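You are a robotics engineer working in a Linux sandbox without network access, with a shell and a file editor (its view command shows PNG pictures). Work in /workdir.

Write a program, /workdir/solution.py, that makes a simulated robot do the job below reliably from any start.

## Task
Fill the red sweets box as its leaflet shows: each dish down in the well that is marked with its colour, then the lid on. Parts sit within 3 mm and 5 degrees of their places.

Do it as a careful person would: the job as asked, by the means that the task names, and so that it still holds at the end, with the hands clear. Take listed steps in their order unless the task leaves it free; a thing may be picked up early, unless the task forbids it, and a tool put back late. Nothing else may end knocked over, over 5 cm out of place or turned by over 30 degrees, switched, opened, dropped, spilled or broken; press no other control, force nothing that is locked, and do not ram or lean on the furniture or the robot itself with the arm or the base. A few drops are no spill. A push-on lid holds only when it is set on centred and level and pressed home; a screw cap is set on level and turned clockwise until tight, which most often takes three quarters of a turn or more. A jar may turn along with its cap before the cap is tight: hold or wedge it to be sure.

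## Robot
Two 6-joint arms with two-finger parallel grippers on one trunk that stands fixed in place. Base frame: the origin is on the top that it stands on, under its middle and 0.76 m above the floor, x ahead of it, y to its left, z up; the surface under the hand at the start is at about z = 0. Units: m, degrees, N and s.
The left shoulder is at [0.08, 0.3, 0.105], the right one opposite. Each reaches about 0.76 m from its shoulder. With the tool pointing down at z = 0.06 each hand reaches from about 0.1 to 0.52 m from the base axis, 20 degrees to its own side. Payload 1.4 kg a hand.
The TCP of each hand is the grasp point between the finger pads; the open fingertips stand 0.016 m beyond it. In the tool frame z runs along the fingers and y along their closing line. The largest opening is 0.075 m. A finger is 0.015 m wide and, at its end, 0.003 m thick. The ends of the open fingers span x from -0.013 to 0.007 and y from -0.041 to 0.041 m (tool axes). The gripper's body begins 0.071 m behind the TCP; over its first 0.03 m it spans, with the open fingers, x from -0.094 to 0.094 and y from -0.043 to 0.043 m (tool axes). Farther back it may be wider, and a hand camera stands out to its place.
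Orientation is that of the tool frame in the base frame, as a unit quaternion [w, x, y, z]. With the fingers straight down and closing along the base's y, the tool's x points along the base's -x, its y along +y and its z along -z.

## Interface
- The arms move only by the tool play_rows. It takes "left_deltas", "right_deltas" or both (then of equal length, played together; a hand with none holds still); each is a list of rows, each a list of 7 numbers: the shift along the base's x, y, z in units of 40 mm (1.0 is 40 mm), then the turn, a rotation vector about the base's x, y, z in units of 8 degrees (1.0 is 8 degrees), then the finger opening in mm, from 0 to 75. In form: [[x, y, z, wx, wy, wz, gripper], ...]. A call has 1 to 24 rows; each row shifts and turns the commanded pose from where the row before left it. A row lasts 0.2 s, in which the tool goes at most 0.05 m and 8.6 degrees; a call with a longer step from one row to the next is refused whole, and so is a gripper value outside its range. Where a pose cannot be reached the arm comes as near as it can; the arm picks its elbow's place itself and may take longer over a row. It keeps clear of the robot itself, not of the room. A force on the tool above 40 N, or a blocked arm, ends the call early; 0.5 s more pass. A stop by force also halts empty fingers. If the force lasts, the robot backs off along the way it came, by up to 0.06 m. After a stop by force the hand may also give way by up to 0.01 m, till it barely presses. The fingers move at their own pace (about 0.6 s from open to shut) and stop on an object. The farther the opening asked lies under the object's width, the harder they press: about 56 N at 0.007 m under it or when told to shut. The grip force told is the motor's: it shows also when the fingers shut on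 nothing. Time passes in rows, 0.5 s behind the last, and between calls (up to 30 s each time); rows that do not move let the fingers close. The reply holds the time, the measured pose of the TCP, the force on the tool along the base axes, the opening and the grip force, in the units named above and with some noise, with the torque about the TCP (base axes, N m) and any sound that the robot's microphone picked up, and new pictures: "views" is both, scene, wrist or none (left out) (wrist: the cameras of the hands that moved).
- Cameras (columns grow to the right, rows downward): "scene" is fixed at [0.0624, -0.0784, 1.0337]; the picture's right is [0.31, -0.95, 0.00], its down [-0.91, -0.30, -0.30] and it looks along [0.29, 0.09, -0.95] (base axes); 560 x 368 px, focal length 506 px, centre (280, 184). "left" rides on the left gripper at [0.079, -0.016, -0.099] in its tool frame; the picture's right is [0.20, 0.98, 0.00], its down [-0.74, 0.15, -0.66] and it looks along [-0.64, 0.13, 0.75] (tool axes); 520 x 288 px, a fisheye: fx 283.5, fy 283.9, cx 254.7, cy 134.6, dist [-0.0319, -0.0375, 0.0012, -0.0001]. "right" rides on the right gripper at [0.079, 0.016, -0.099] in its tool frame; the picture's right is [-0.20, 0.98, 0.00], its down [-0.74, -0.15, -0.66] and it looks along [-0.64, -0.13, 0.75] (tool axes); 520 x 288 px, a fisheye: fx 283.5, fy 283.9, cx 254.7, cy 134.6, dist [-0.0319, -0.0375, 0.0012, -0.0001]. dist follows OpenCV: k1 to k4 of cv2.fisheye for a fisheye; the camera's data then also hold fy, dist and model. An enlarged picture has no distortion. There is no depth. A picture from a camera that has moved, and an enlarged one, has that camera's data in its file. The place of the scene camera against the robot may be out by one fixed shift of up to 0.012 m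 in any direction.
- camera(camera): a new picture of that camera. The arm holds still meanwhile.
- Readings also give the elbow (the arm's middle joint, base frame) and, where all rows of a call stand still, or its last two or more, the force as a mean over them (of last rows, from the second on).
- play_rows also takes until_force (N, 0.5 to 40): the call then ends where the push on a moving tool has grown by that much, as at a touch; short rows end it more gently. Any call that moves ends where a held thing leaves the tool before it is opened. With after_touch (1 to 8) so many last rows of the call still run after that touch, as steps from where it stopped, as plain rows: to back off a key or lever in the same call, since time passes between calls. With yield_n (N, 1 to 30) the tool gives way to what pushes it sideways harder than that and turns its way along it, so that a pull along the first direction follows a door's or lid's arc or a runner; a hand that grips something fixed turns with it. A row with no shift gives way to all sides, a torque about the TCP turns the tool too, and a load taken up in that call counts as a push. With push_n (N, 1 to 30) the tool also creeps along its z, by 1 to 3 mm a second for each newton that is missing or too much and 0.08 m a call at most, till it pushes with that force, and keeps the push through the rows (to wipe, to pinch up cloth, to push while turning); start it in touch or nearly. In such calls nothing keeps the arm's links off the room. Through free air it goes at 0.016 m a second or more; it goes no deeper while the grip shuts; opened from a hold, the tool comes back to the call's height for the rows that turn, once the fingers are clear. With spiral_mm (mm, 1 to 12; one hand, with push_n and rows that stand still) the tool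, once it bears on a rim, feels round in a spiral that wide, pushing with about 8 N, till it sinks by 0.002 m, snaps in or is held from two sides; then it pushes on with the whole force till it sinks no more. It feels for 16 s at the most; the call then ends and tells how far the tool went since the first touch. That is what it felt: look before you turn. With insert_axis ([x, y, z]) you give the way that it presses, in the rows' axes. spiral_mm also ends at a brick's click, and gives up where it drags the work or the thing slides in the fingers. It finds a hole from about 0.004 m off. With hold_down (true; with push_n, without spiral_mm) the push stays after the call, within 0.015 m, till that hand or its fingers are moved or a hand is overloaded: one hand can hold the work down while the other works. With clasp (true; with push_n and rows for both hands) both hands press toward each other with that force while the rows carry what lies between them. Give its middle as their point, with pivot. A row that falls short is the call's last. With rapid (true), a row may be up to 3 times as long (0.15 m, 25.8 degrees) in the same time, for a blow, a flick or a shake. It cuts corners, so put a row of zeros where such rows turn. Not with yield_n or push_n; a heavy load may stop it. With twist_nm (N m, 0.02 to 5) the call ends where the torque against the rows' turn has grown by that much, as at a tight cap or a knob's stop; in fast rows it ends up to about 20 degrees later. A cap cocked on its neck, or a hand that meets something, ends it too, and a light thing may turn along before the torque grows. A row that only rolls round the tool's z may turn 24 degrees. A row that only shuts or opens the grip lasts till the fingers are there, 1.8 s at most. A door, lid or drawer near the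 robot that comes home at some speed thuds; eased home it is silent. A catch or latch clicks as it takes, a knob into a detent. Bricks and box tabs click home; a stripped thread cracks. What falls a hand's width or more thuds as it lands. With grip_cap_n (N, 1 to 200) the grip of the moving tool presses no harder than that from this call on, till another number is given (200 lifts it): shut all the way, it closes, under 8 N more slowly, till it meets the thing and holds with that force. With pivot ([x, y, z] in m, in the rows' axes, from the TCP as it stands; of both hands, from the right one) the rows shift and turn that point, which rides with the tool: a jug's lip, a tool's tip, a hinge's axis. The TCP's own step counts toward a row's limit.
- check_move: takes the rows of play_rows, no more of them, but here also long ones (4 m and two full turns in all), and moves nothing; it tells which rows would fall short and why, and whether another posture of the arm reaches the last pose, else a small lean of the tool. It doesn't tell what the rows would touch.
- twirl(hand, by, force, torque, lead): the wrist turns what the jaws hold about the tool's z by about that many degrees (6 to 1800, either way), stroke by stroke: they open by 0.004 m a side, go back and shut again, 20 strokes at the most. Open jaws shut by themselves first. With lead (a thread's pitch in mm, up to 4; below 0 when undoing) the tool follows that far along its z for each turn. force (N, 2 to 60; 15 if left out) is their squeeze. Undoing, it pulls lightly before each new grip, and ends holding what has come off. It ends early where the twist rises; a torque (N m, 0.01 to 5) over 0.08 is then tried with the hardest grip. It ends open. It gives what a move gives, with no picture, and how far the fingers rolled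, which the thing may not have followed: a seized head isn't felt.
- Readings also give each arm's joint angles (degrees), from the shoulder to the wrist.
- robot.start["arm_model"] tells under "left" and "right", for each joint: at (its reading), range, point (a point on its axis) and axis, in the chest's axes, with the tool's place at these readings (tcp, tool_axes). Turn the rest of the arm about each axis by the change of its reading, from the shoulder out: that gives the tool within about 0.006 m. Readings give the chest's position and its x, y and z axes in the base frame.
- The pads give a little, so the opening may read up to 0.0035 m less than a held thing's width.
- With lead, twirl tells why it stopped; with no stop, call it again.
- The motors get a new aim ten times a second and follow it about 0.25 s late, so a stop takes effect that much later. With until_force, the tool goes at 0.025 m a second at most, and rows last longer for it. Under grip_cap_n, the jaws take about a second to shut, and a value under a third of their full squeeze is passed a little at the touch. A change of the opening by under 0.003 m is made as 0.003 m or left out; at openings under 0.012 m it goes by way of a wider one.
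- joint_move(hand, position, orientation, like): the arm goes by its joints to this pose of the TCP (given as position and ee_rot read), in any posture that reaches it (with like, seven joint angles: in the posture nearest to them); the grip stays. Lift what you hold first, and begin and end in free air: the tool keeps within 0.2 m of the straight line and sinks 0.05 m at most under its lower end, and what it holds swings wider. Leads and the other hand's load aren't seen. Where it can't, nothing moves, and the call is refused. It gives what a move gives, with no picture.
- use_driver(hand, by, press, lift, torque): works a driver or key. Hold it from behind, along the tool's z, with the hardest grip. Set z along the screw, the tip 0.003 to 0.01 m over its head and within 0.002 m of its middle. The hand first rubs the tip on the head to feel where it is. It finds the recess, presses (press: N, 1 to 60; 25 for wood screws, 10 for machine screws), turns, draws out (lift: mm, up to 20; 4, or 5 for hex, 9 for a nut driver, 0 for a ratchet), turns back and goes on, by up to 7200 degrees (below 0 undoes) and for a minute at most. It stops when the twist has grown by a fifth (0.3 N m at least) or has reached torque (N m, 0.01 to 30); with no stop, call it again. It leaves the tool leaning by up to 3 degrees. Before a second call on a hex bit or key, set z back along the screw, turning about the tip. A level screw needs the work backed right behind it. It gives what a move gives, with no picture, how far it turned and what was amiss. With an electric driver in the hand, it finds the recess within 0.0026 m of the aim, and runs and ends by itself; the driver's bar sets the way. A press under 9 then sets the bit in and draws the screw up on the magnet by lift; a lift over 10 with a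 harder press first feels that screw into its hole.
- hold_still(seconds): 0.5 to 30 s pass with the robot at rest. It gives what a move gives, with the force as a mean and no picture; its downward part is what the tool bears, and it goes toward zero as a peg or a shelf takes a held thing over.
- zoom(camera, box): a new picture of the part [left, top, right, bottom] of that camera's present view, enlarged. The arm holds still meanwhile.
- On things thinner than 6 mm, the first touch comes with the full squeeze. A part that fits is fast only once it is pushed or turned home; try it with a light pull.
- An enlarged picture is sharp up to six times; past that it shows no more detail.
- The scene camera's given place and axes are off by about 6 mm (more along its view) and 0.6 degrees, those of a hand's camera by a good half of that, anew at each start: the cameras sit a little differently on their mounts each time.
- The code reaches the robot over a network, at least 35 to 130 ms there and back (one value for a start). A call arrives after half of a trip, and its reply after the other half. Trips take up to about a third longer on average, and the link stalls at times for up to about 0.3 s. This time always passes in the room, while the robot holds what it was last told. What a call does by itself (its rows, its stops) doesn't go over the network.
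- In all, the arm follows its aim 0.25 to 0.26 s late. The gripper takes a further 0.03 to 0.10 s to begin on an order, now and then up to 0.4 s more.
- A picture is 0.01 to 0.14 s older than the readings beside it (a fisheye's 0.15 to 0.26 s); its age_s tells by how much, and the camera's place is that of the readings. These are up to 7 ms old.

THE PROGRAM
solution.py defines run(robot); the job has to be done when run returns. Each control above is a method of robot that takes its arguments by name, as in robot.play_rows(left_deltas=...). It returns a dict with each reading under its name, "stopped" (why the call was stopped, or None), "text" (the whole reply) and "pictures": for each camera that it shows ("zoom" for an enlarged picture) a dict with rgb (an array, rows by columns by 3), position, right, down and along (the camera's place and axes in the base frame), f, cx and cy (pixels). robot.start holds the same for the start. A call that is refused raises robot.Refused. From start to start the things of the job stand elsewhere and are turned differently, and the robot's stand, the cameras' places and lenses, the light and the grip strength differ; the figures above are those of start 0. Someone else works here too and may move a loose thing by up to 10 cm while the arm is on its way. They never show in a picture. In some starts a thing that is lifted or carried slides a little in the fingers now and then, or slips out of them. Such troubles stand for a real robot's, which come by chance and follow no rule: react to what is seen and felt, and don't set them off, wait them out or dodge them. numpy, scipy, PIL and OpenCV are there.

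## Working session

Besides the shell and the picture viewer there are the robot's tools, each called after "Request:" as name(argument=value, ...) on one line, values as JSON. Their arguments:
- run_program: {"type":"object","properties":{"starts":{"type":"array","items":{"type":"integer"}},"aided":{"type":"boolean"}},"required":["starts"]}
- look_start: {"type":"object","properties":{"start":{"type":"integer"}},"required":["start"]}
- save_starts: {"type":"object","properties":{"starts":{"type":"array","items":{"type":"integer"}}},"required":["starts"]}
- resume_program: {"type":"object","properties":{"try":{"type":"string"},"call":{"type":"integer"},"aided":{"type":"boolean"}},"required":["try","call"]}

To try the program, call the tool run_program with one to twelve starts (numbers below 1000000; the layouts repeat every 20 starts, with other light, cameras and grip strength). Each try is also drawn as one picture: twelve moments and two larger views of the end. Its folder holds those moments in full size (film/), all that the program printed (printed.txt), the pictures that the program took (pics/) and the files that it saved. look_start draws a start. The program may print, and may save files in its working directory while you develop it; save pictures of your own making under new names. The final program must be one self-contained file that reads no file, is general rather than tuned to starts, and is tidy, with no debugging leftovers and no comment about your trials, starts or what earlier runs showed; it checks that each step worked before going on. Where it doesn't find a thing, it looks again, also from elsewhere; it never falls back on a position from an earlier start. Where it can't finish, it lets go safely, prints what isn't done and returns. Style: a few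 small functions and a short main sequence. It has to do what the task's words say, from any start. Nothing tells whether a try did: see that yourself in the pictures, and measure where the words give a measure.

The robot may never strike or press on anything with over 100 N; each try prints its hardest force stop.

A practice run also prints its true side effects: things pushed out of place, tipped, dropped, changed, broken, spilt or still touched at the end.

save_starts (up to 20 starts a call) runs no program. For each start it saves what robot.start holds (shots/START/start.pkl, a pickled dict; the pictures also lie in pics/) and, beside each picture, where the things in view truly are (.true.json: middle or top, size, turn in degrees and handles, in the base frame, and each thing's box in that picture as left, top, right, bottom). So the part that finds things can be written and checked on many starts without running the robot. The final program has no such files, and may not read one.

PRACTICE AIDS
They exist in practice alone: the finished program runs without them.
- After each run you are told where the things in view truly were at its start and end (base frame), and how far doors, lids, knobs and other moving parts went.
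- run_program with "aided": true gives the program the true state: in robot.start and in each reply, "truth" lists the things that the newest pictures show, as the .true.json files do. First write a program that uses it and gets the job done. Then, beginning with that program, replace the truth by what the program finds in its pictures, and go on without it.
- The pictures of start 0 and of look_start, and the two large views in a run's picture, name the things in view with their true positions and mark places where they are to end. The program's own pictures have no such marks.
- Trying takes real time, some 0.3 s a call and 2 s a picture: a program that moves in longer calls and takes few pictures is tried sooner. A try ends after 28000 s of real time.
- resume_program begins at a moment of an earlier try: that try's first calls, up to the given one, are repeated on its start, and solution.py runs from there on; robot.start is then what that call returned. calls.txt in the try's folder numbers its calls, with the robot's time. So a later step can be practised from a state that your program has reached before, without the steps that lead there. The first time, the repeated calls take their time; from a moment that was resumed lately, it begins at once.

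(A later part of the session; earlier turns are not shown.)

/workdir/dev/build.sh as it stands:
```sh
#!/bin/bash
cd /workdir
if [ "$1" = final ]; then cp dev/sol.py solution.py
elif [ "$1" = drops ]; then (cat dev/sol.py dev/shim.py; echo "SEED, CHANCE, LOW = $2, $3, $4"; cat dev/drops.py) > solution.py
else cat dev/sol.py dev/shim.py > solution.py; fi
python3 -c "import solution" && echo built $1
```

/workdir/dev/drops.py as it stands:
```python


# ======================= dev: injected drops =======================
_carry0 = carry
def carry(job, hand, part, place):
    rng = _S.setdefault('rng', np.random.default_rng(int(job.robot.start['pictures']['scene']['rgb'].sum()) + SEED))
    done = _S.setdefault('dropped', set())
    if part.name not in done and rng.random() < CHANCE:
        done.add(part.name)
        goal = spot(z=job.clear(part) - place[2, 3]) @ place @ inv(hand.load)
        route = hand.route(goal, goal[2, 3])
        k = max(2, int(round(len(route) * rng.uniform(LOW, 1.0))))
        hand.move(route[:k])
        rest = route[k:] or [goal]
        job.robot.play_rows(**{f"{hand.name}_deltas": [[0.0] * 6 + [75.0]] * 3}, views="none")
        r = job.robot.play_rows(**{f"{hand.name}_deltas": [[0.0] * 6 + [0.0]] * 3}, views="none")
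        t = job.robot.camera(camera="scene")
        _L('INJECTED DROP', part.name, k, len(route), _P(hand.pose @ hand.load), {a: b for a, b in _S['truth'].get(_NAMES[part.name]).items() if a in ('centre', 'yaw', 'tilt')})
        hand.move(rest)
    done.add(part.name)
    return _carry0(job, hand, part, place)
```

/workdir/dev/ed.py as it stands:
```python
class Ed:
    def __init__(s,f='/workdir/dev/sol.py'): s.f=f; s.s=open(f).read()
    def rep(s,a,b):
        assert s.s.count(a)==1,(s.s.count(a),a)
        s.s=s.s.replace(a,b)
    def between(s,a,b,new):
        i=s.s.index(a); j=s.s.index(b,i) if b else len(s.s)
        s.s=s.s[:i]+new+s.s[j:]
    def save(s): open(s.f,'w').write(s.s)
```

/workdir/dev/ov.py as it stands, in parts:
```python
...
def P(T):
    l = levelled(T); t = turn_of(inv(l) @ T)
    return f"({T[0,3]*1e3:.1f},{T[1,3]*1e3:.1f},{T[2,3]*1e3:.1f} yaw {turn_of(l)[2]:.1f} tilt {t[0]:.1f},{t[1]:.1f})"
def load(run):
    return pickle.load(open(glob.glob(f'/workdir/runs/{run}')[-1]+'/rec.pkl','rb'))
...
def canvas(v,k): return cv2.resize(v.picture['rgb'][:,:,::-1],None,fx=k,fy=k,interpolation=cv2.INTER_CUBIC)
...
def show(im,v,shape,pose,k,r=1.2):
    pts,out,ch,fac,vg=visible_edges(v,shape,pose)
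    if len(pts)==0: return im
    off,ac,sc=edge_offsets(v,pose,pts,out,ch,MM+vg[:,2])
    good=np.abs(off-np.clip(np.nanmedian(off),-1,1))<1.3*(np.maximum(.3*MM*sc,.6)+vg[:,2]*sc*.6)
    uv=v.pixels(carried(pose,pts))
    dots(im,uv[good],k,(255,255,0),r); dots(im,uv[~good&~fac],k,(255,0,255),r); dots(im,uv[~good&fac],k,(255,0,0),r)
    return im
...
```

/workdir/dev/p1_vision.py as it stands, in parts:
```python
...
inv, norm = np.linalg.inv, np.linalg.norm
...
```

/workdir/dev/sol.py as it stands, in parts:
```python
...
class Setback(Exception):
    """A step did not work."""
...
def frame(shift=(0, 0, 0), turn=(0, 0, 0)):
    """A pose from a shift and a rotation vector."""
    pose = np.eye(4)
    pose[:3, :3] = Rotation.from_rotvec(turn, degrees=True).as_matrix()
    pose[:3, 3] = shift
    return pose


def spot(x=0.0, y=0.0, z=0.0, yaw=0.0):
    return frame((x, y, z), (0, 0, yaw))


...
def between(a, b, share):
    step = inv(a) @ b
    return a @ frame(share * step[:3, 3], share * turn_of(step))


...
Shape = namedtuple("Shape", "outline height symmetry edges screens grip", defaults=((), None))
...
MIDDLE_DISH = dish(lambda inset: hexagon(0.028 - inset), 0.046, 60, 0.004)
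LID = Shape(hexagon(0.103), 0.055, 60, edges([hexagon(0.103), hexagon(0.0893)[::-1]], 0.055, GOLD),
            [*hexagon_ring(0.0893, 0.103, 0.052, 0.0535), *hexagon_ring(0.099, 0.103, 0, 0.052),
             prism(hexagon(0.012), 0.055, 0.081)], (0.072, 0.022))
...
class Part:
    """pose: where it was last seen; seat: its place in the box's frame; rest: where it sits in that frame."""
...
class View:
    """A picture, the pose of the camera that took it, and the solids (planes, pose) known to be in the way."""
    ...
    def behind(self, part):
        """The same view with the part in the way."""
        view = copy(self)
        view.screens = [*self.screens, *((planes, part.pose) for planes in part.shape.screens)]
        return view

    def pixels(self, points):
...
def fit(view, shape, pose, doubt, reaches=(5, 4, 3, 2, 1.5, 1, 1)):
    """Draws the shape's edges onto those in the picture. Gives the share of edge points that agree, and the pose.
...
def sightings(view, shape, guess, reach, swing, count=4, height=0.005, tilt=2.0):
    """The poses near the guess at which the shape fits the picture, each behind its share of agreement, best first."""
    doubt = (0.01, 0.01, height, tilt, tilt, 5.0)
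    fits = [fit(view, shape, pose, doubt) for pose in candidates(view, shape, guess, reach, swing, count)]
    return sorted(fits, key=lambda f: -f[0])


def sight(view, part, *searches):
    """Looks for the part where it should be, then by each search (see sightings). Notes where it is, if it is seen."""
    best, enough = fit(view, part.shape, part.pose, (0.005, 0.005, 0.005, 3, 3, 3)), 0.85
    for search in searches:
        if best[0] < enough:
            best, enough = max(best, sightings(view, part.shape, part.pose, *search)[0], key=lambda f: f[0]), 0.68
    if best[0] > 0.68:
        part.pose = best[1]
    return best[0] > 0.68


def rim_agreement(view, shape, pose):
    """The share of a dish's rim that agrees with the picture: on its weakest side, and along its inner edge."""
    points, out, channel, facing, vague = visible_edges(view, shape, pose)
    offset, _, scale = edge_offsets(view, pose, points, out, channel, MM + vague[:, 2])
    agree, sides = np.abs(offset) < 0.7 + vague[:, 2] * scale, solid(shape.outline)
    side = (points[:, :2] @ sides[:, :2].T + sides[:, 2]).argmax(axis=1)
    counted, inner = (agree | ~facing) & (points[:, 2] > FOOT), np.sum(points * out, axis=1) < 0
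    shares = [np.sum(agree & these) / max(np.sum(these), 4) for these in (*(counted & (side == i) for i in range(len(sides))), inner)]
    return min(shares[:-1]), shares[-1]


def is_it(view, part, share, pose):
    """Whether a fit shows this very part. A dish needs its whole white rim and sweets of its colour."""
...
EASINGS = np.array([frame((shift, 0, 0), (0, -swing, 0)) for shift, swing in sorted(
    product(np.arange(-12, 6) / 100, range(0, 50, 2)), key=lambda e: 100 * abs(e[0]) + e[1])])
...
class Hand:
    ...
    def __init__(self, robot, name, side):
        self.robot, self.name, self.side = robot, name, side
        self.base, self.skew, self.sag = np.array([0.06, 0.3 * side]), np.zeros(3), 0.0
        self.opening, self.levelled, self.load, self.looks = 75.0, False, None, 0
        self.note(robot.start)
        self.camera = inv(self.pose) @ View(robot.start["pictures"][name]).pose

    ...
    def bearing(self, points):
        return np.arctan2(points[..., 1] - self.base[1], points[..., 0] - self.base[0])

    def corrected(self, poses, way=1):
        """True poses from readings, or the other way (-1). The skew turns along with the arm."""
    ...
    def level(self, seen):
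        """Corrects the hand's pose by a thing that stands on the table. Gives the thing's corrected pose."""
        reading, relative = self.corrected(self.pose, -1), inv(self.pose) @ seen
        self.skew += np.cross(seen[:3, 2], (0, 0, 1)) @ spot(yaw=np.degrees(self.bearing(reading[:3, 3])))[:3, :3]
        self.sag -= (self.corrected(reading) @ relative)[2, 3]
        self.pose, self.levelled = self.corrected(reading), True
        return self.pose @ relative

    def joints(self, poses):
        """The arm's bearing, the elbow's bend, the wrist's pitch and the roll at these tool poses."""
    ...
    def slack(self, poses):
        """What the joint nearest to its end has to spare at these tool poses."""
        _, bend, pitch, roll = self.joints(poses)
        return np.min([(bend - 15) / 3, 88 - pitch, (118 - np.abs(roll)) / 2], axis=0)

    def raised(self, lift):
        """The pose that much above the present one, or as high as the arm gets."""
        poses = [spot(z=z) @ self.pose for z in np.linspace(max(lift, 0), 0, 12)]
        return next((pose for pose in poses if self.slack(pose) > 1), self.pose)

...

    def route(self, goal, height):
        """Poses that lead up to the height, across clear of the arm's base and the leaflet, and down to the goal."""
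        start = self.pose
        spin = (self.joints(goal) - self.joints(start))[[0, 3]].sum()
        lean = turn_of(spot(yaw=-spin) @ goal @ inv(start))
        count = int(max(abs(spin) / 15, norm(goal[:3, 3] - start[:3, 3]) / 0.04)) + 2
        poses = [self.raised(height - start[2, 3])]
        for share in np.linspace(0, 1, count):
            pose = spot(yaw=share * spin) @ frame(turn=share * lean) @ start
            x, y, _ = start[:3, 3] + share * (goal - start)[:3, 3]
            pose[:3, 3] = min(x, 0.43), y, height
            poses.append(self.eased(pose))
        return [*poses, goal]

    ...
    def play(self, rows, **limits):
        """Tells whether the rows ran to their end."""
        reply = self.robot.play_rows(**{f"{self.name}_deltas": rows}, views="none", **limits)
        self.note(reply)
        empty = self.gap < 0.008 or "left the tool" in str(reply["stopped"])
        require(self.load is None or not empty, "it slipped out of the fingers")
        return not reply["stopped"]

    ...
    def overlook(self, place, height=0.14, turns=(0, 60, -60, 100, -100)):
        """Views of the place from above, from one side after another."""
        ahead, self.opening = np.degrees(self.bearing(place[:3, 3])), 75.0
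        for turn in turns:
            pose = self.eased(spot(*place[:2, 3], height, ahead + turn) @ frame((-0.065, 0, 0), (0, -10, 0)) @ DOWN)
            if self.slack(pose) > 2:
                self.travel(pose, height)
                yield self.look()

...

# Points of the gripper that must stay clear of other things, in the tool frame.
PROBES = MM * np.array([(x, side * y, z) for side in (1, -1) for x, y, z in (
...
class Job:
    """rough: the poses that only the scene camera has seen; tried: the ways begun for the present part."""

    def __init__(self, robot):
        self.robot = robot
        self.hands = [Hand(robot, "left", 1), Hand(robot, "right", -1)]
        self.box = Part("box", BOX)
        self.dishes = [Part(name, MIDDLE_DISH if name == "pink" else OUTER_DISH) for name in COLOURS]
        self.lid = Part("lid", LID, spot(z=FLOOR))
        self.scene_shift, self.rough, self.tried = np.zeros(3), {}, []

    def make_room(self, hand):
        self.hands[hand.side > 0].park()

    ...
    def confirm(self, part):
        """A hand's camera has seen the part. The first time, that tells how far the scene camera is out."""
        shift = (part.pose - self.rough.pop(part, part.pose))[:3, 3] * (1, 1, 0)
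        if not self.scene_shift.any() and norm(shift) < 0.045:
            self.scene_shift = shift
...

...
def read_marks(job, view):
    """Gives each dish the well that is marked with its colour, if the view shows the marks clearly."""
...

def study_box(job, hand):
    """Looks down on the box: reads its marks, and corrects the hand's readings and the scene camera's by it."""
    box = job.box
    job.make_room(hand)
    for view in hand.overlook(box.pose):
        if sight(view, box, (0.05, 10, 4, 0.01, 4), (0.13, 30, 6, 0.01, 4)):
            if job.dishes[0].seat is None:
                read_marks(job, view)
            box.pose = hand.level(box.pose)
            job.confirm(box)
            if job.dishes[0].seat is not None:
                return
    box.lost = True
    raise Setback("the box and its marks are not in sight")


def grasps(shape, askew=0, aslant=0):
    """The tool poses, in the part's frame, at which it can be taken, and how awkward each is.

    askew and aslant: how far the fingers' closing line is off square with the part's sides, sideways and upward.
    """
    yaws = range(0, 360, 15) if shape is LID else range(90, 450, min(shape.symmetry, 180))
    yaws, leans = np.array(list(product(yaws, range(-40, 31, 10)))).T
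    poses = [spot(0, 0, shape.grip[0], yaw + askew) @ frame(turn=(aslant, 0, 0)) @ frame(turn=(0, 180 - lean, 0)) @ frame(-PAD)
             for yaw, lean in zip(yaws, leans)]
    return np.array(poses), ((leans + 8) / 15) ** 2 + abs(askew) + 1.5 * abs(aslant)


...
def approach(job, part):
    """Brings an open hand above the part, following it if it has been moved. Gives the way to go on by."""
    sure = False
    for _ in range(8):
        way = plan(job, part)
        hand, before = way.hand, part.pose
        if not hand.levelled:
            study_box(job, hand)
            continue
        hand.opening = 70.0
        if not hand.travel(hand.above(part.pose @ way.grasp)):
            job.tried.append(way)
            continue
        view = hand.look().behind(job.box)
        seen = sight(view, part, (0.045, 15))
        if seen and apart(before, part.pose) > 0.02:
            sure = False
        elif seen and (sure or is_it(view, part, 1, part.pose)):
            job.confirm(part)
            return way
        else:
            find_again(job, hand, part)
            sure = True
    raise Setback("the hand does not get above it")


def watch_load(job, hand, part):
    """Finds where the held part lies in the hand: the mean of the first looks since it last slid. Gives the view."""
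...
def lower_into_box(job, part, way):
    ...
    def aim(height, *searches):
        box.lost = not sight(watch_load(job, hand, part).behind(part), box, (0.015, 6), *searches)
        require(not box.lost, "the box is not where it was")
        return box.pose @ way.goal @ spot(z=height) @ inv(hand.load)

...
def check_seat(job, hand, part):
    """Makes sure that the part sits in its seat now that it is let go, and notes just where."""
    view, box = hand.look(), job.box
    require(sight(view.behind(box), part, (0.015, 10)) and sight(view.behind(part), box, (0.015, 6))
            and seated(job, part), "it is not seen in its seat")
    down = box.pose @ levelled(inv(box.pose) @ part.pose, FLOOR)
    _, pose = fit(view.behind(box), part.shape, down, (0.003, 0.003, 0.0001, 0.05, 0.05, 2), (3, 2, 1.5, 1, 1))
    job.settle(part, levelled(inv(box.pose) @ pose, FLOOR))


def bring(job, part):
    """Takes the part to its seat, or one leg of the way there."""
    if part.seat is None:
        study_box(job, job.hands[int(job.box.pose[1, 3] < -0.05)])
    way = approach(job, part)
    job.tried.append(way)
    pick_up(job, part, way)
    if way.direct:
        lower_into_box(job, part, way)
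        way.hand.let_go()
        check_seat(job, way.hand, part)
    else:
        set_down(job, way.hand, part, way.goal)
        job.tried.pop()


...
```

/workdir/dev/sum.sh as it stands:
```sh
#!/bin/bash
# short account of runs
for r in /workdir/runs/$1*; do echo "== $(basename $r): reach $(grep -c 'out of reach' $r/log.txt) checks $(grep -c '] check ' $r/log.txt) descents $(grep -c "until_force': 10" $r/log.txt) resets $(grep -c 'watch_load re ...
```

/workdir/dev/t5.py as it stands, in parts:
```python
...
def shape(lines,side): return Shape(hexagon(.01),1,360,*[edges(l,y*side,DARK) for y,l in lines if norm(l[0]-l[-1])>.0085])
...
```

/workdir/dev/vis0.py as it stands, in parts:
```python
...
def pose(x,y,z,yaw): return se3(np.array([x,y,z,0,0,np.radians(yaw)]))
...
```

```bash
cd /workdir/dev; cat > t28.py <<'EOF'
from ev import *
import sys
run=sys.argv[1]; rec=[r for r in load(run) if r[0]!='sight']; ims=[]
for i,(name,a,r) in enumerate(rec[:26]):
    if name!='zoom': continue
    v=View(r['pictures']['zoom'])
    g=np.mgrid[0:.7:.01,-.6:.6:.01,0:1].reshape(3,-1).T; g=g[norm(v.pixels(g)-np.array(v.rgb.shape[1::-1])/2,axis=1).argmin()]
    if g[1]>0 or g[0]<.3: continue
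    ims.append(cv2.resize(v.rgb,(420,380)))
    for S,n in ((MIDDLE_DISH,'pink'),(LID,'lid')):
      for s,p in sightings(v,S,spot(*g),.14,180,3,.01,5):
        if s>.5: print(i,n,round(s,2),P(p),np.round(rim_agreement(v,S,p),2) if n=='pink' else '',is_it(v,Part(n,S),s,p))
cv2.imwrite('tmp/a.png',np.hstack(ims)[...,::-1].astype(np.uint8))
EOF
python3 t28.py 021_start116; grep -n "sight box False" ../runs/0{15,20,21}*/log.txt | cut -c9-190
```

```text
10 pink 0.56 (352.9,-261.0,-3.5 yaw 0.8 tilt -1.1,3.9) [0.  0.3] False
11 pink 0.56 (346.9,-70.0,0.8 yaw 3.0 tilt 1.1,3.3) [0.2 0.7] False
21 pink 0.72 (496.5,-229.0,-1.9 yaw -9.1 tilt -2.6,2.9) [0.  0.7] False
21 pink 0.59 (600.6,-264.8,0.2 yaw -10.1 tilt -1.3,-1.9) [0.2 0.4] False
21 lid 0.98 (404.4,-303.4,-14.6 yaw 3.8 tilt 0.5,0.7)  True
22 pink 0.69 (354.2,-41.3,1.3 yaw -0.3 tilt 1.4,-2.9) [0.  0.6] False
22 pink 0.66 (330.3,8.0,-0.5 yaw 0.9 tilt 0.0,1.3) [0.3 0.6] False
22 pink 0.58 (387.0,13.5,-0.2 yaw 0.3 tilt -0.9,2.2) [0.1 0.4] False
015_start101/log.txt:196:  [140 182s] sight box False (359.2,2.6,5.7 yaw -1.5 tilt 0.2,-0.6) shares 0.00 0.00 0.00 0.00 0.00  
015_start106/log.txt:207:  [144 176s] sight box False (352.6,5.6,-1.8 yaw -3.2 tilt 0.9,0.4) shares 0.00 0.12 0.00 0.00 0.00  
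015_start110/log.txt:365:    [258 315s] sight box False (261.2,43.0,-0.8 yaw -27.7 tilt 0.0,2.2) shares 0.37 0.59 0.65 0.49 0.51 0.59 0.59 0.46 0.39 0.38 0.33  
015_start110/log.txt:367:    [260 319s] sight box False (261.2,43.0,-0.8 yaw -27.7 tilt 0.0,2.2) shares 0.35 0.58 0.50 0.40 0.58 0.57 0.40 0.50 0.45 0.46 0.43  
021_start116/log.txt:319:    [272 375s] sight box False (350.2,-2.3,1.1 yaw 0.2 tilt 0.5,0.2) shares 0.33 0.63 0.46 0.49 0.55 0.64 0.41 0.42 0.38 0.53 0.37  
021_start122/log.txt:431:      [304 362s] sight box False (356.6,-7.6,3.6 yaw -5.3 tilt -0.9,1.3) shares 0.65 0.65 0.65 0.45 0.65 REL (0.6,-0.5,36.8 yaw 60.2 tilt -0.0,-0.1) 
021_start124/log.txt:342:  [248 235s] sight box False (355.5,5.3,1.5 yaw -0.0 tilt 0.1,-0.3) shares 0.00 0.05 0.11 0.10 0.10  
```

View /workdir/dev/tmp/a.png

```text
The path /workdir/dev/tmp/a.png does not exist. Please provide a valid path.
```

```bash
cd /workdir/dev; cat ov.py | tail -5; mkdir -p tmp; python3 t28.py 021_start116 >/dev/null; ls tmp ../tmp | head -5
```

```text
                if a['shape']: show(im,v,Shape(*a['shape']),a['pose'],k,1.2 if k>1.4 else .8)
        if im is None:
            r=[r for name,a,r in rec if name!='sight'][n]; im=canvas(View(list(r['pictures'].values())[0]),k)
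        cv2.putText(im,str(n),(5,20),0,.7,(0,255,255),2); ims.append(im)
    sheet(ims,max(1,int(1600/(520*k))))
../tmp:
a.png
b.png
m0.png
m1.png
```

View /workdir/dev/tmp/a.png

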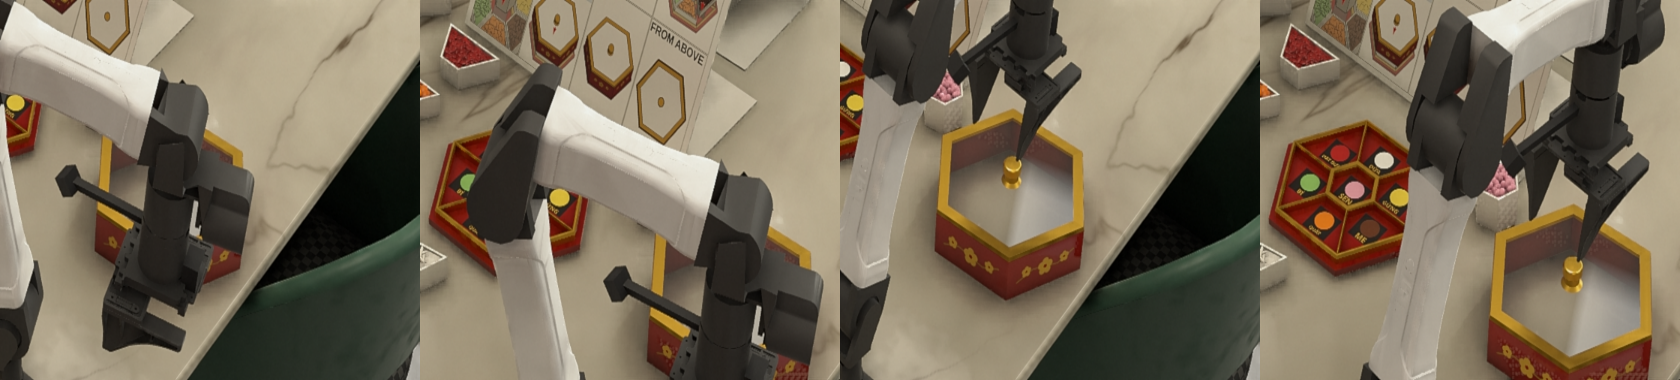

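```bash
cd /workdir/dev; cat > t29.py <<'EOF'
from ev import *
ims=[]
for run,n in (('015_start110',258),('015_start110',260),('021_start116',272),('021_start122',304)):
    for name,a,pic in load(run):
        if name=='sight' and a['n']==n and a['name']=='box':
            v=View(pic); v.pose=a['vpose']; v.screens=a['screens']; S=Shape(*a['shape'])
            best=max((fit(v,S,a['before']@spot(x,y,z),(.01,.01,.01,4,4,5)) for x in (-.012,-.006,0,.006,.012) for y in (-.012,-.006,0,.006,.012) for z in (-.006,0,.006)),key=lambda f:f[0])
            print(run,n,P(a['before']),round(best[0],2),P(best[1]))
            im=canvas(v,1.5); show(im,v,S,best[1],1.5,.8); ims.append(im)
cv2.imwrite('tmp/a.png',np.vstack([np.hstack(ims[:2]),np.hstack(ims[2:])]))
EOF
python3 t29.py; grep -A12 "^def canvas" ev.py | head -5
```

```text
015_start110 258 (261.2,43.0,-0.8 yaw -27.7 tilt 0.0,2.2) 0.44 (248.4,48.5,1.6 yaw -28.3 tilt -0.2,4.4)
015_start110 260 (261.2,43.0,-0.8 yaw -27.7 tilt 0.0,2.2) 0.45 (255.8,58.4,6.3 yaw -27.7 tilt -2.1,0.3)
021_start116 272 (350.2,-2.3,1.1 yaw 0.2 tilt 0.5,0.2) 0.47 (352.4,6.1,13.2 yaw 2.1 tilt 0.2,-0.1)
021_start122 304 (356.6,-7.6,3.6 yaw -5.3 tilt -0.9,1.3) 0.64 (359.0,-6.0,7.1 yaw -5.3 tilt -1.5,-1.6)
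```

View /workdir/dev/tmp/a.png

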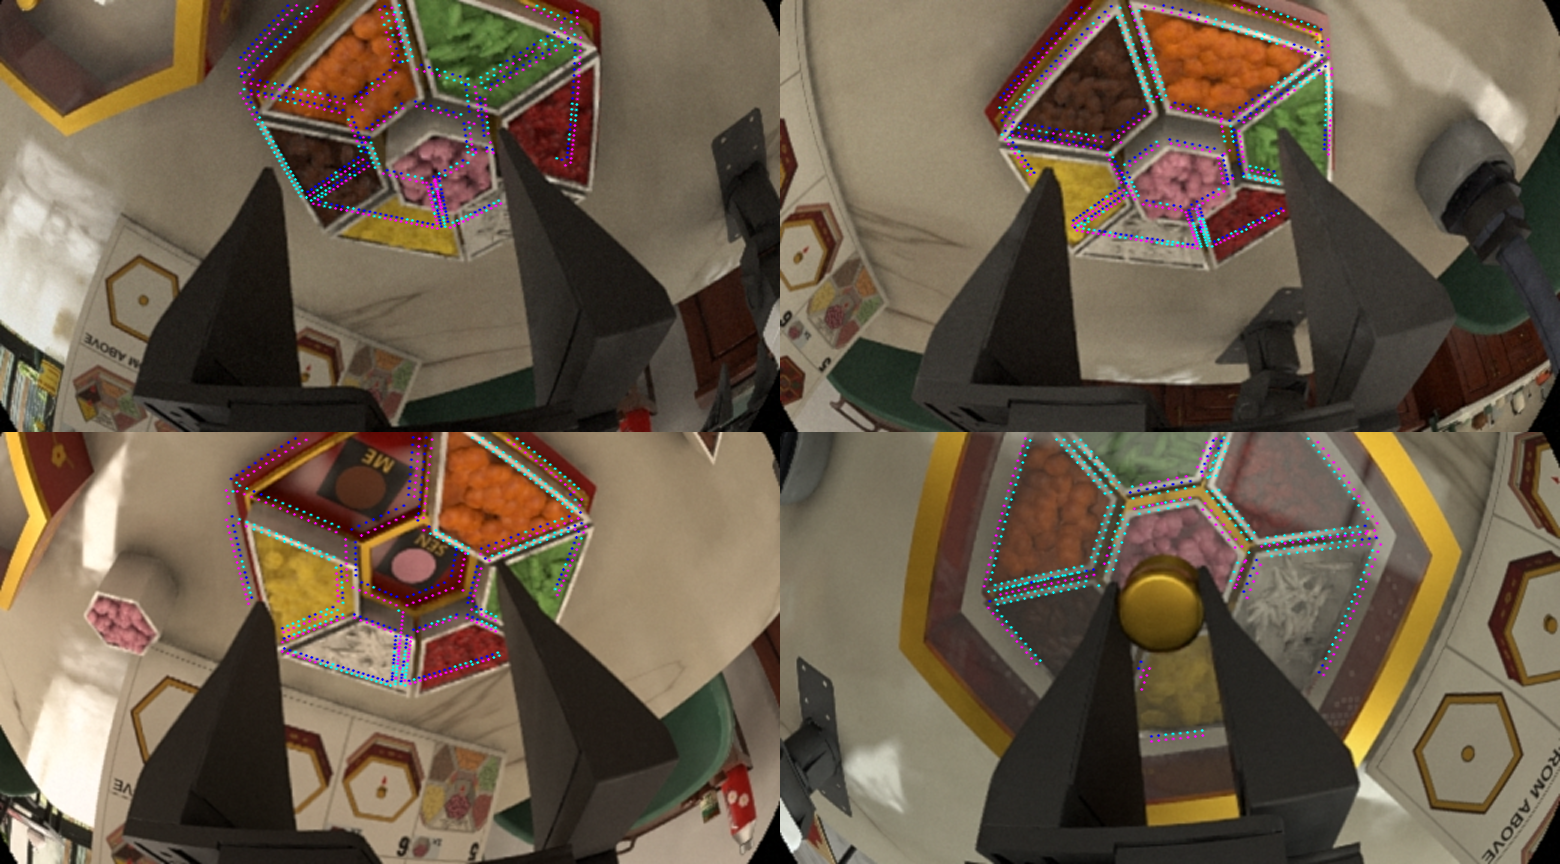

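```bash
cd /workdir/dev; cat > /tmp/e4.py <<'EOF'
import sys; sys.path.insert(0,'/workdir/dev')
from ed import *
e=Ed()
e.between('def sight(view, part, *searches):','def rim_agreement','''def sight(view, part, *searches, least=0.68):
    """Looks for the part where it should be, then by each search (see sightings). Notes where it is, if it is seen."""
    best, enough = fit(view, part.shape, part.pose, (0.005, 0.005, 0.005, 3, 3, 3)), 0.85
    for search in searches:
        if best[0] < enough:
            best, enough = max(best, sightings(view, part.shape, part.pose, *search)[0], key=lambda f: f[0]), least
    if best[0] > least:
        part.pose = best[1]
    return best[0] > least


''')
e.rep("self.opening, self.levelled, self.load, self.looks = 75.0, False, None, 0","self.opening, self.load, self.looks, self.pitch_end = 75.0, None, 0, 88.0")
e.rep("self.pose, self.levelled = self.corrected(reading), True","self.pose = self.corrected(reading)")
e.rep("88 - pitch, (118","self.pitch_end - pitch, (118")
e.between('    def raised(self, lift):','    def route','''    def varied(self, pose, changes):
        """The pose after each of the changes, which are given in the arm's plane."""
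        here = spot(*pose[:3, 3], np.degrees(self.bearing(pose[:3, 3])))
        return here @ changes @ inv(here) @ pose

    def raised(self, lift):
        """The pose that much above the present one, or as high as the arm gets with the fingers swung out a little."""
        poses = self.varied(self.pose, np.array([frame((0, 0, z), (0, -swing, 0))
                                                 for z in np.linspace(max(lift, 0), 0, 12) for swing in (0, 2, 4)]))
        return next((pose for pose in poses if self.slack(pose) > 1), self.pose)

    def eased(self, pose):
        """The nearest pose that is in easy reach and clear of the arm's base."""
        poses = self.varied(pose, spot(max(0.2 - norm(pose[:2, 3] - self.base), 0)) @ EASINGS)
        return poses[np.argmax((self.slack(poses) > 2) & (norm(poses[:, :2, 3] - self.base, axis=1) > 0.195))]

''')
e.rep('''        empty = self.gap < 0.008''','''        if "joint 4 at its end" in reply["text"]:
            self.pitch_end = np.clip(self.joints(self.pose)[2], 83, self.pitch_end)
        empty = self.gap < 0.008''')
e.rep("frame((-0.065, 0, 0), (0, -10, 0))","frame((-0.08, 0, 0), (0, -10, 0))")
e.between('def study_box(job, hand):','def grasps','''def study_box(job, hand):
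    """Looks down on the empty box: reads its marks, and corrects the hand's readings by it."""
    box = job.box
    job.make_room(hand)
    for view in hand.overlook(box.pose):
        if sight(view, box, (0.05, 10, 4, 0.01, 4), (0.13, 30, 6, 0.01, 4)):
            read_marks(job, view)
            box.pose = hand.level(box.pose)
            if job.dishes[0].seat is not None:
                return
    box.lost = True
    raise Setback("the box and its marks are not in sight")


''')
e.rep('''        if not hand.levelled:
            study_box(job, hand)
            continue
''','')
e.rep('''    if part.seat is None:
        study_box(job, job.hands[int(job.box.pose[1, 3] < -0.05)])
''','''    while job.unready:
        study_box(job, job.unready[-1])
        job.unready.pop()
    job.confirm(job.box)
''')
e.rep('''    """rough: the poses that only the scene camera has seen; tried: the ways begun for the present part."""''',
'''    """rough: the poses that only the scene camera has seen; tried: the ways begun for the present part;
    unready: the hands that have not studied the box yet."""''')
e.rep("self.scene_shift, self.rough, self.tried = np.zeros(3), {}, []","self.scene_shift, self.rough, self.tried, self.unready = np.zeros(3), {}, [], [*self.hands]")
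e.rep('''        box.lost = not sight(watch_load(job, hand, part).behind(part), box, (0.015, 6), *searches)
''','''        view = watch_load(job, hand, part).behind(part)
        box.lost = not sight(view, box, (0.015, 6), *searches, least=0.68 if searches else TRACKED)
''')
e.rep("sight(view.behind(part), box, (0.015, 6))\n","sight(view.behind(part), box, (0.015, 6), least=TRACKED)\n")
e.rep('''# Points of the gripper that must''','''TRACKED = 0.55      # the agreement that will do for the box where it was seen a moment before: the lid's window glares

# Points of the gripper that must''')
e.save()
EOF
python3 /tmp/e4.py; grep -n "job.confirm\|def confirm" -A0 sol.py; ./build.sh
```

```text
581:    def confirm(self, part):
--
788:            job.confirm(part)
--
890:    job.confirm(job.box)
built
```

```bash
cd /workdir; grep -c "pitch_end\|TRACKED\|unready" dev/sol.py; dev/build.sh; python3 -m pyflakes dev/sol.py 2>/dev/null | head; cd dev; python3 tplan.py | grep -c NONE; cp sol.py sol_v5.py
```

```text
11
built
0
```

Request:
run_program(starts=[140,142,143,144,150,156,158,159])

```text
start 140: the program ran to its end; ended at 1112 s after 433 calls; force stops 0; side effects: none; picture: runs/022_start140/film.png
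truly, at the start (base frame, m): sweets box base middle [0.359, -0.008, 0.011], turned -91.0 degrees; coconut dish middle [0.18, 0.171, 0.015], turned -92.0 degrees; melon seed dish middle [0.432, 0.192, 0.015], turned -90.0 degrees; winter melon dish middle [0.184, 0.3, 0.015], turned -23.0 degrees; kumquat dish middle [0.344, 0.194, 0.015], turned -83.0 degrees; tamarind dish middle [0.305, 0.362, 0.015], turned -108.0 degrees; ginger dish middle [0.411, 0.327, 0.015], turned -82.0 degrees; lotus seed dish middle [0.174, 0.019, 0.023], turned -61.0 degrees; sweets box lid middle [0.255, -0.298, 0.041], turned -81.0 degrees; sweets box leaflet middle [0.608, 0.108, 0.133], turned -88.0 degrees; dining chair middle [0.55, 0.403, -0.342], turned 0.0 degrees
truly, at the end (base frame, m): sweets box base middle [0.359, -0.008, 0.011], turned -91.0 degrees; coconut dish middle [0.18, 0.171, 0.015], turned -92.0 degrees; melon seed dish middle [0.392, 0.047, 0.027], turned -31.0 degrees; winter melon dish middle [0.184, 0.3, 0.015], turned -23.0 degrees; kumquat dish middle [0.344, 0.194, 0.015], turned -83.0 degrees; tamarind dish middle [0.305, 0.362, 0.015], turned -108.0 degrees; ginger dish middle [0.411, 0.327, 0.015], turned -82.0 degrees; lotus seed dish middle [0.174, 0.019, 0.023], turned -61.0 degrees; sweets box lid middle [0.255, -0.298, 0.041], turned -81.0 degrees
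white: the hand does not get above it
white: the hand does not get above it
white: the hand does not get above it
white: the hand does not get above it
white: the hand does not get above it
white: the hand does not get above it
white: the hand does not get above it
white: the hand does not get above it
Not in place: white, orange, green, yellow, brown, pink, lid.
calls 433 cpu 31

start 142: the program ran to its end; ended at 329 s after 291 calls; force stops 0; side effects: none; picture: runs/022_start142/film.png
truly, at the start (base frame, m): sweets box base middle [0.355, 0.0, 0.011], turned -90.0 degrees; coconut dish middle [0.261, 0.204, 0.015], turned -83.0 degrees; melon seed dish middle [0.412, 0.202, 0.015], turned -90.0 degrees; winter melon dish middle [0.155, 0.228, 0.015], turned -84.0 degrees; kumquat dish middle [0.157, 0.043, 0.015], turned 85.0 degrees; tamarind dish middle [0.254, 0.351, 0.015], turned -118.0 degrees; ginger dish middle [0.478, 0.336, 0.015], turned -72.0 degrees; lotus seed dish middle [0.47, -0.165, 0.023], turned -80.0 degrees; sweets box lid middle [0.311, -0.308, 0.041], turned -93.0 degrees; sweets box leaflet middle [0.639, 0.113, 0.133], turned -91.0 degrees; dining chair middle [0.55, 0.403, -0.342], turned 0.0 degrees
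truly, at the end (base frame, m): sweets box base middle [0.355, 0.0, 0.011], turned -90.0 degrees; coconut dish middle [0.419, 0.001, 0.027], turned -90.0 degrees; melon seed dish middle [0.387, 0.055, 0.027], turned -30.0 degrees; winter melon dish middle [0.323, 0.056, 0.027], turned 30.0 degrees; kumquat dish middle [0.29, 0.0, 0.027], turned 90.0 degrees; tamarind dish middle [0.322, -0.056, 0.027], turned 150.0 degrees; ginger dish middle [0.387, -0.056, 0.027], turned -150.0 degrees; lotus seed dish middle [0.355, 0.0, 0.035], turned -90.0 degrees; sweets box lid middle [0.354, 0.001, 0.053], turned -30.0 degrees
yellow: it is not where it was
The box is filled and closed.
calls 291 cpu 27

start 143: the program ran to its end; ended at 327 s after 283 calls; force stops 0; side effects: none; picture: runs/022_start143/film.png
truly, at the start (base frame, m): sweets box base middle [0.307, 0.005, 0.011], turned -4.0 degrees; coconut dish middle [0.205, 0.2, 0.015], turned -92.0 degrees; melon seed dish middle [0.448, 0.199, 0.015], turned -84.0 degrees; winter melon dish middle [0.193, 0.319, 0.015], turned 157.0 degrees; kumquat dish middle [0.339, 0.2, 0.015], turned -85.0 degrees; tamarind dish middle [0.332, 0.33, 0.015], turned -67.0 degrees; ginger dish middle [0.433, 0.351, 0.015], turned -77.0 degrees; lotus seed dish middle [0.492, -0.165, 0.023], turned -84.0 degrees; sweets box lid middle [0.301, -0.318, 0.041], turned -95.0 degrees; sweets box leaflet middle [0.614, 0.115, 0.133], turned -89.0 degrees
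truly, at the end (base frame, m): sweets box base middle [0.307, 0.005, 0.011], turned -4.0 degrees; coconut dish middle [0.312, 0.07, 0.027], turned -4.0 degrees; melon seed dish middle [0.254, 0.042, 0.027], turned 57.0 degrees; winter melon dish middle [0.249, -0.022, 0.027], turned 116.0 degrees; kumquat dish middle [0.303, -0.058, 0.027], turned 176.0 degrees; tamarind dish middle [0.36, -0.031, 0.027], turned -124.0 degrees; ginger dish middle [0.365, 0.033, 0.027], turned -64.0 degrees; lotus seed dish middle [0.307, 0.006, 0.035], turned -64.0 degrees; sweets box lid middle [0.306, 0.005, 0.053], turned -64.0 degrees
red: it slipped out of the fingers
The box is filled and closed.
calls 283 cpu 24

start 144: the program ran to its end; ended at 393 s after 343 calls; force stops 0; side effects: none; picture: runs/022_start144/film.png
truly, at the start (base frame, m): sweets box base middle [0.355, 0.0, 0.011], turned -90.0 degrees; coconut dish middle [0.169, 0.092, 0.015], turned -32.0 degrees; melon seed dish middle [0.455, 0.198, 0.015], turned -95.0 degrees; winter melon dish middle [0.17, 0.305, 0.015], turned -93.0 degrees; kumquat dish middle [0.289, 0.201, 0.015], turned -107.0 degrees; tamarind dish middle [0.33, 0.353, 0.015], turned -91.0 degrees; ginger dish middle [0.445, 0.365, 0.015], turned -85.0 degrees; lotus seed dish middle [0.47, -0.165, 0.023], turned -80.0 degrees; sweets box lid middle [0.319, -0.277, 0.041], turned -88.0 degrees; sweets box leaflet middle [0.615, 0.065, 0.133], turned -90.0 degrees
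truly, at the end (base frame, m): sweets box base middle [0.355, 0.0, 0.011], turned -90.0 degrees; coconut dish middle [0.419, 0.0, 0.027], turned -89.0 degrees; melon seed dish middle [0.387, 0.055, 0.027], turned -30.0 degrees; winter melon dish middle [0.322, 0.056, 0.027], turned 30.0 degrees; kumquat dish middle [0.291, 0.0, 0.027], turned 90.0 degrees; tamarind dish middle [0.322, -0.055, 0.027], turned 150.0 degrees; ginger dish middle [0.387, -0.055, 0.027], turned -150.0 degrees; lotus seed dish middle [0.355, 0.0, 0.035], turned -91.0 degrees; sweets box lid middle [0.354, -0.001, 0.053], turned -30.0 degrees
red: it slipped out of the fingers
white: it is not where it was
green: the fingers do not get round it
The box is filled and closed.
calls 343 cpu 34

start 150: the program ran to its end; ended at 297 s after 252 calls; force stops 0; side effects: none; picture: runs/022_start150/film.png
truly, at the start (base frame, m): sweets box base middle [0.261, 0.037, 0.011], turned 1.0 degrees; coconut dish middle [0.202, 0.229, 0.015], turned -31.0 degrees; melon seed dish middle [0.438, 0.237, 0.015], turned -89.0 degrees; winter melon dish middle [0.152, 0.405, 0.015], turned -122.0 degrees; kumquat dish middle [0.305, 0.236, 0.015], turned -90.0 degrees; tamarind dish middle [0.291, 0.391, 0.015], turned -83.0 degrees; ginger dish middle [0.407, 0.369, 0.015], turned -111.0 degrees; lotus seed dish middle [0.443, -0.002, 0.023], turned -46.0 degrees; sweets box lid middle [0.304, -0.21, 0.041], turned -92.0 degrees; sweets box leaflet middle [0.628, 0.122, 0.133], turned -87.0 degrees
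truly, at the end (base frame, m): sweets box base middle [0.261, 0.037, 0.011], turned 1.0 degrees; coconut dish middle [0.261, 0.101, 0.027], turned 1.0 degrees; melon seed dish middle [0.205, 0.068, 0.027], turned 61.0 degrees; winter melon dish middle [0.206, 0.004, 0.027], turned 121.0 degrees; kumquat dish middle [0.262, -0.028, 0.027], turned -179.0 degrees; tamarind dish middle [0.317, 0.005, 0.027], turned -119.0 degrees; ginger dish middle [0.316, 0.07, 0.027], turned -59.0 degrees; lotus seed dish middle [0.261, 0.037, 0.035], turned -59.0 degrees; sweets box lid middle [0.26, 0.035, 0.053], turned -59.0 degrees
yellow: it is not where it was
The box is filled and closed.
calls 252 cpu 24

start 156: the program ran to its end; ended at 557 s after 423 calls; force stops 0; side effects: none; picture: runs/022_start156/film.png
truly, at the start (base frame, m): sweets box base middle [0.355, 0.0, 0.011], turned -90.0 degrees; coconut dish middle [0.171, 0.031, 0.015], turned -80.0 degrees; melon seed dish middle [0.471, 0.201, 0.015], turned -91.0 degrees; winter melon dish middle [0.265, 0.325, 0.015], turned -90.0 degrees; kumquat dish middle [0.366, 0.225, 0.015], turned -91.0 degrees; tamarind dish middle [0.179, 0.256, 0.015], turned -73.0 degrees; ginger dish middle [0.525, 0.345, 0.015], turned -103.0 degrees; lotus seed dish middle [0.47, -0.165, 0.023], turned -80.0 degrees; sweets box lid middle [0.312, -0.297, 0.041], turned -87.0 degrees; sweets box leaflet middle [0.63, 0.047, 0.133], turned -92.0 degrees
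truly, at the end (base frame, m): sweets box base middle [0.354, -0.001, 0.011], turned -90.0 degrees; coconut dish middle [0.419, -0.001, 0.027], turned -90.0 degrees; melon seed dish middle [0.386, 0.054, 0.027], turned -30.0 degrees; winter melon dish middle [0.323, 0.055, 0.027], turned 30.0 degrees; kumquat dish middle [0.29, 0.0, 0.027], turned 90.0 degrees; tamarind dish middle [0.322, -0.056, 0.027], turned 151.0 degrees; ginger dish middle [0.386, -0.057, 0.027], turned -150.0 degrees; lotus seed dish middle [0.354, 0.0, 0.035], turned -90.0 degrees; sweets box lid middle [0.354, -0.002, 0.053], turned -30.0 degrees
orange: it slipped out of the fingers
orange: the hand does not get to its place
green: it slipped out of the fingers
The box is filled and closed.
calls 423 cpu 56

start 158: the program ran to its end; ended at 333 s after 282 calls; force stops 0; side effects: none; picture: runs/022_start158/film.png
truly, at the start (base frame, m): sweets box base middle [0.355, 0.0, 0.011], turned -90.0 degrees; coconut dish middle [0.149, 0.129, 0.015], turned 108.0 degrees; melon seed dish middle [0.465, 0.193, 0.015], turned -94.0 degrees; winter melon dish middle [0.213, 0.273, 0.015], turned -70.0 degrees; kumquat dish middle [0.145, -0.019, 0.015], turned -177.0 degrees; tamarind dish middle [0.346, 0.223, 0.015], turned -76.0 degrees; ginger dish middle [0.523, 0.349, 0.015], turned -104.0 degrees; lotus seed dish middle [0.415, -0.201, 0.023], turned -84.0 degrees; sweets box lid middle [0.253, -0.271, 0.041], turned 89.0 degrees; sweets box leaflet middle [0.63, 0.04, 0.133], turned -88.0 degrees
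truly, at the end (base frame, m): sweets box base middle [0.355, 0.0, 0.011], turned -90.0 degrees; coconut dish middle [0.419, -0.001, 0.027], turned -90.0 degrees; melon seed dish middle [0.387, 0.056, 0.027], turned -30.0 degrees; winter melon dish middle [0.323, 0.055, 0.027], turned 30.0 degrees; kumquat dish middle [0.29, 0.0, 0.027], turned 90.0 degrees; tamarind dish middle [0.323, -0.055, 0.027], turned 150.0 degrees; ginger dish middle [0.387, -0.055, 0.027], turned -150.0 degrees; lotus seed dish middle [0.355, 0.001, 0.035], turned -90.0 degrees; sweets box lid middle [0.355, -0.001, 0.053], turned 150.0 degrees
The box is filled and closed.
calls 282 cpu 25

start 159: the program ran to its end; ended at 337 s after 270 calls; force stops 0; side effects: none; picture: runs/022_start159/film.png
truly, at the start (base frame, m): sweets box base middle [0.355, 0.0, 0.011], turned -90.0 degrees; coconut dish middle [0.163, 0.04, 0.015], turned -65.0 degrees; melon seed dish middle [0.429, 0.196, 0.015], turned -98.0 degrees; winter melon dish middle [0.189, 0.339, 0.015], turned -115.0 degrees; kumquat dish middle [0.189, 0.203, 0.015], turned -95.0 degrees; tamarind dish middle [0.343, 0.332, 0.015], turned -94.0 degrees; ginger dish middle [0.529, 0.33, 0.015], turned -78.0 degrees; lotus seed dish middle [0.47, -0.165, 0.023], turned -80.0 degrees; sweets box lid middle [0.285, -0.311, 0.041], turned -109.0 degrees; sweets box leaflet middle [0.619, 0.02, 0.133], turned -90.0 degrees
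truly, at the end (base frame, m): sweets box base middle [0.355, 0.0, 0.011], turned -90.0 degrees; coconut dish middle [0.419, 0.0, 0.027], turned -89.0 degrees; melon seed dish middle [0.387, 0.055, 0.027], turned -30.0 degrees; winter melon dish middle [0.323, 0.055, 0.027], turned 30.0 degrees; kumquat dish middle [0.291, 0.001, 0.027], turned 90.0 degrees; tamarind dish middle [0.322, -0.055, 0.027], turned 150.0 degrees; ginger dish middle [0.387, -0.056, 0.027], turned -150.0 degrees; lotus seed dish middle [0.354, 0.0, 0.035], turned -90.0 degrees; sweets box lid middle [0.354, 0.0, 0.053], turned -90.0 degrees
The box is filled and closed.
calls 270 cpu 25
```

```bash
cd /workdir; dev/sum.sh 022 110
```

```text
== 022_start140: reach 0 checks 0 descents 1 resets 1 picks 1
[95 196s] ! SETBACK bring the hand does not get above it
[143 326s] ! SETBACK bring the hand does not get above it
[191 455s] ! SETBACK bring the hand does not get above it
[239 584s] ! SETBACK bring the hand does not get above it
[287 715s] ! SETBACK bring the hand does not get above it
[335 845s] ! SETBACK bring the hand does not get above it
[383 975s] ! SETBACK bring the hand does not get above it
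[431 1105s] ! SETBACK bring the hand does not get above it
== 022_start142: reach 1 checks 8 descents 8 resets 10 picks 10
[164 193s] ! SETBACK bring it is not where it was
== 022_start143: reach 0 checks 5 descents 8 resets 14 picks 10
[32 56s] ! SETBACK bring it slipped out of the fingers
[37 65s] < find_again ('(451.2,195.6,0.3 yaw 9.2 tilt -0.2,-0.9)', None)
== 022_start144: reach 1 checks 31 descents 8 resets 15 picks 12
[32 56s] ! SETBACK bring it slipped out of the fingers
[37 63s] < find_again ('(451.9,198.1,-2.9 yaw -6.3 tilt 0.7,-0.6)', None)
[72 96s] ! SETBACK bring it is not where it was
[82 121s] < find_again ('(269.7,115.7,3.3 yaw 58.2 tilt 0.7,-0.9)', None)
[155 198s] ! SETBACK bring the fingers do not get round it
== 022_start150: reach 0 checks 1 descents 8 resets 10 picks 9
[133 160s] ! SETBACK bring it is not where it was
[139 173s] < find_again ('(455.0,337.4,-1.0 yaw -15.7 tilt -0.7,-0.2)', None)
== 022_start156: reach 0 checks 0 descents 8 resets 15 picks 12
[165 252s] ! SETBACK bring it slipped out of the fingers
[170 260s] < find_again ('(370.3,222.2,-0.9 yaw -3.4 tilt 0.5,-0.5)', None)
[204 290s] ! SETBACK bring the hand does not get to its place
[254 358s] ! SETBACK bring it slipped out of the fingers
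[261 370s] < find_again ('(267.8,320.2,0.6 yaw -0.9 tilt 0.9,-0.8)', None)
== 022_start158: reach 0 checks 0 descents 8 resets 11 picks 10
== 022_start159: reach 0 checks 0 descents 8 resets 10 picks 9
[52 77s] < find_again ('(165.4,42.0,3.5 yaw 25.1 tilt -0.9,-0.3)', None)
```

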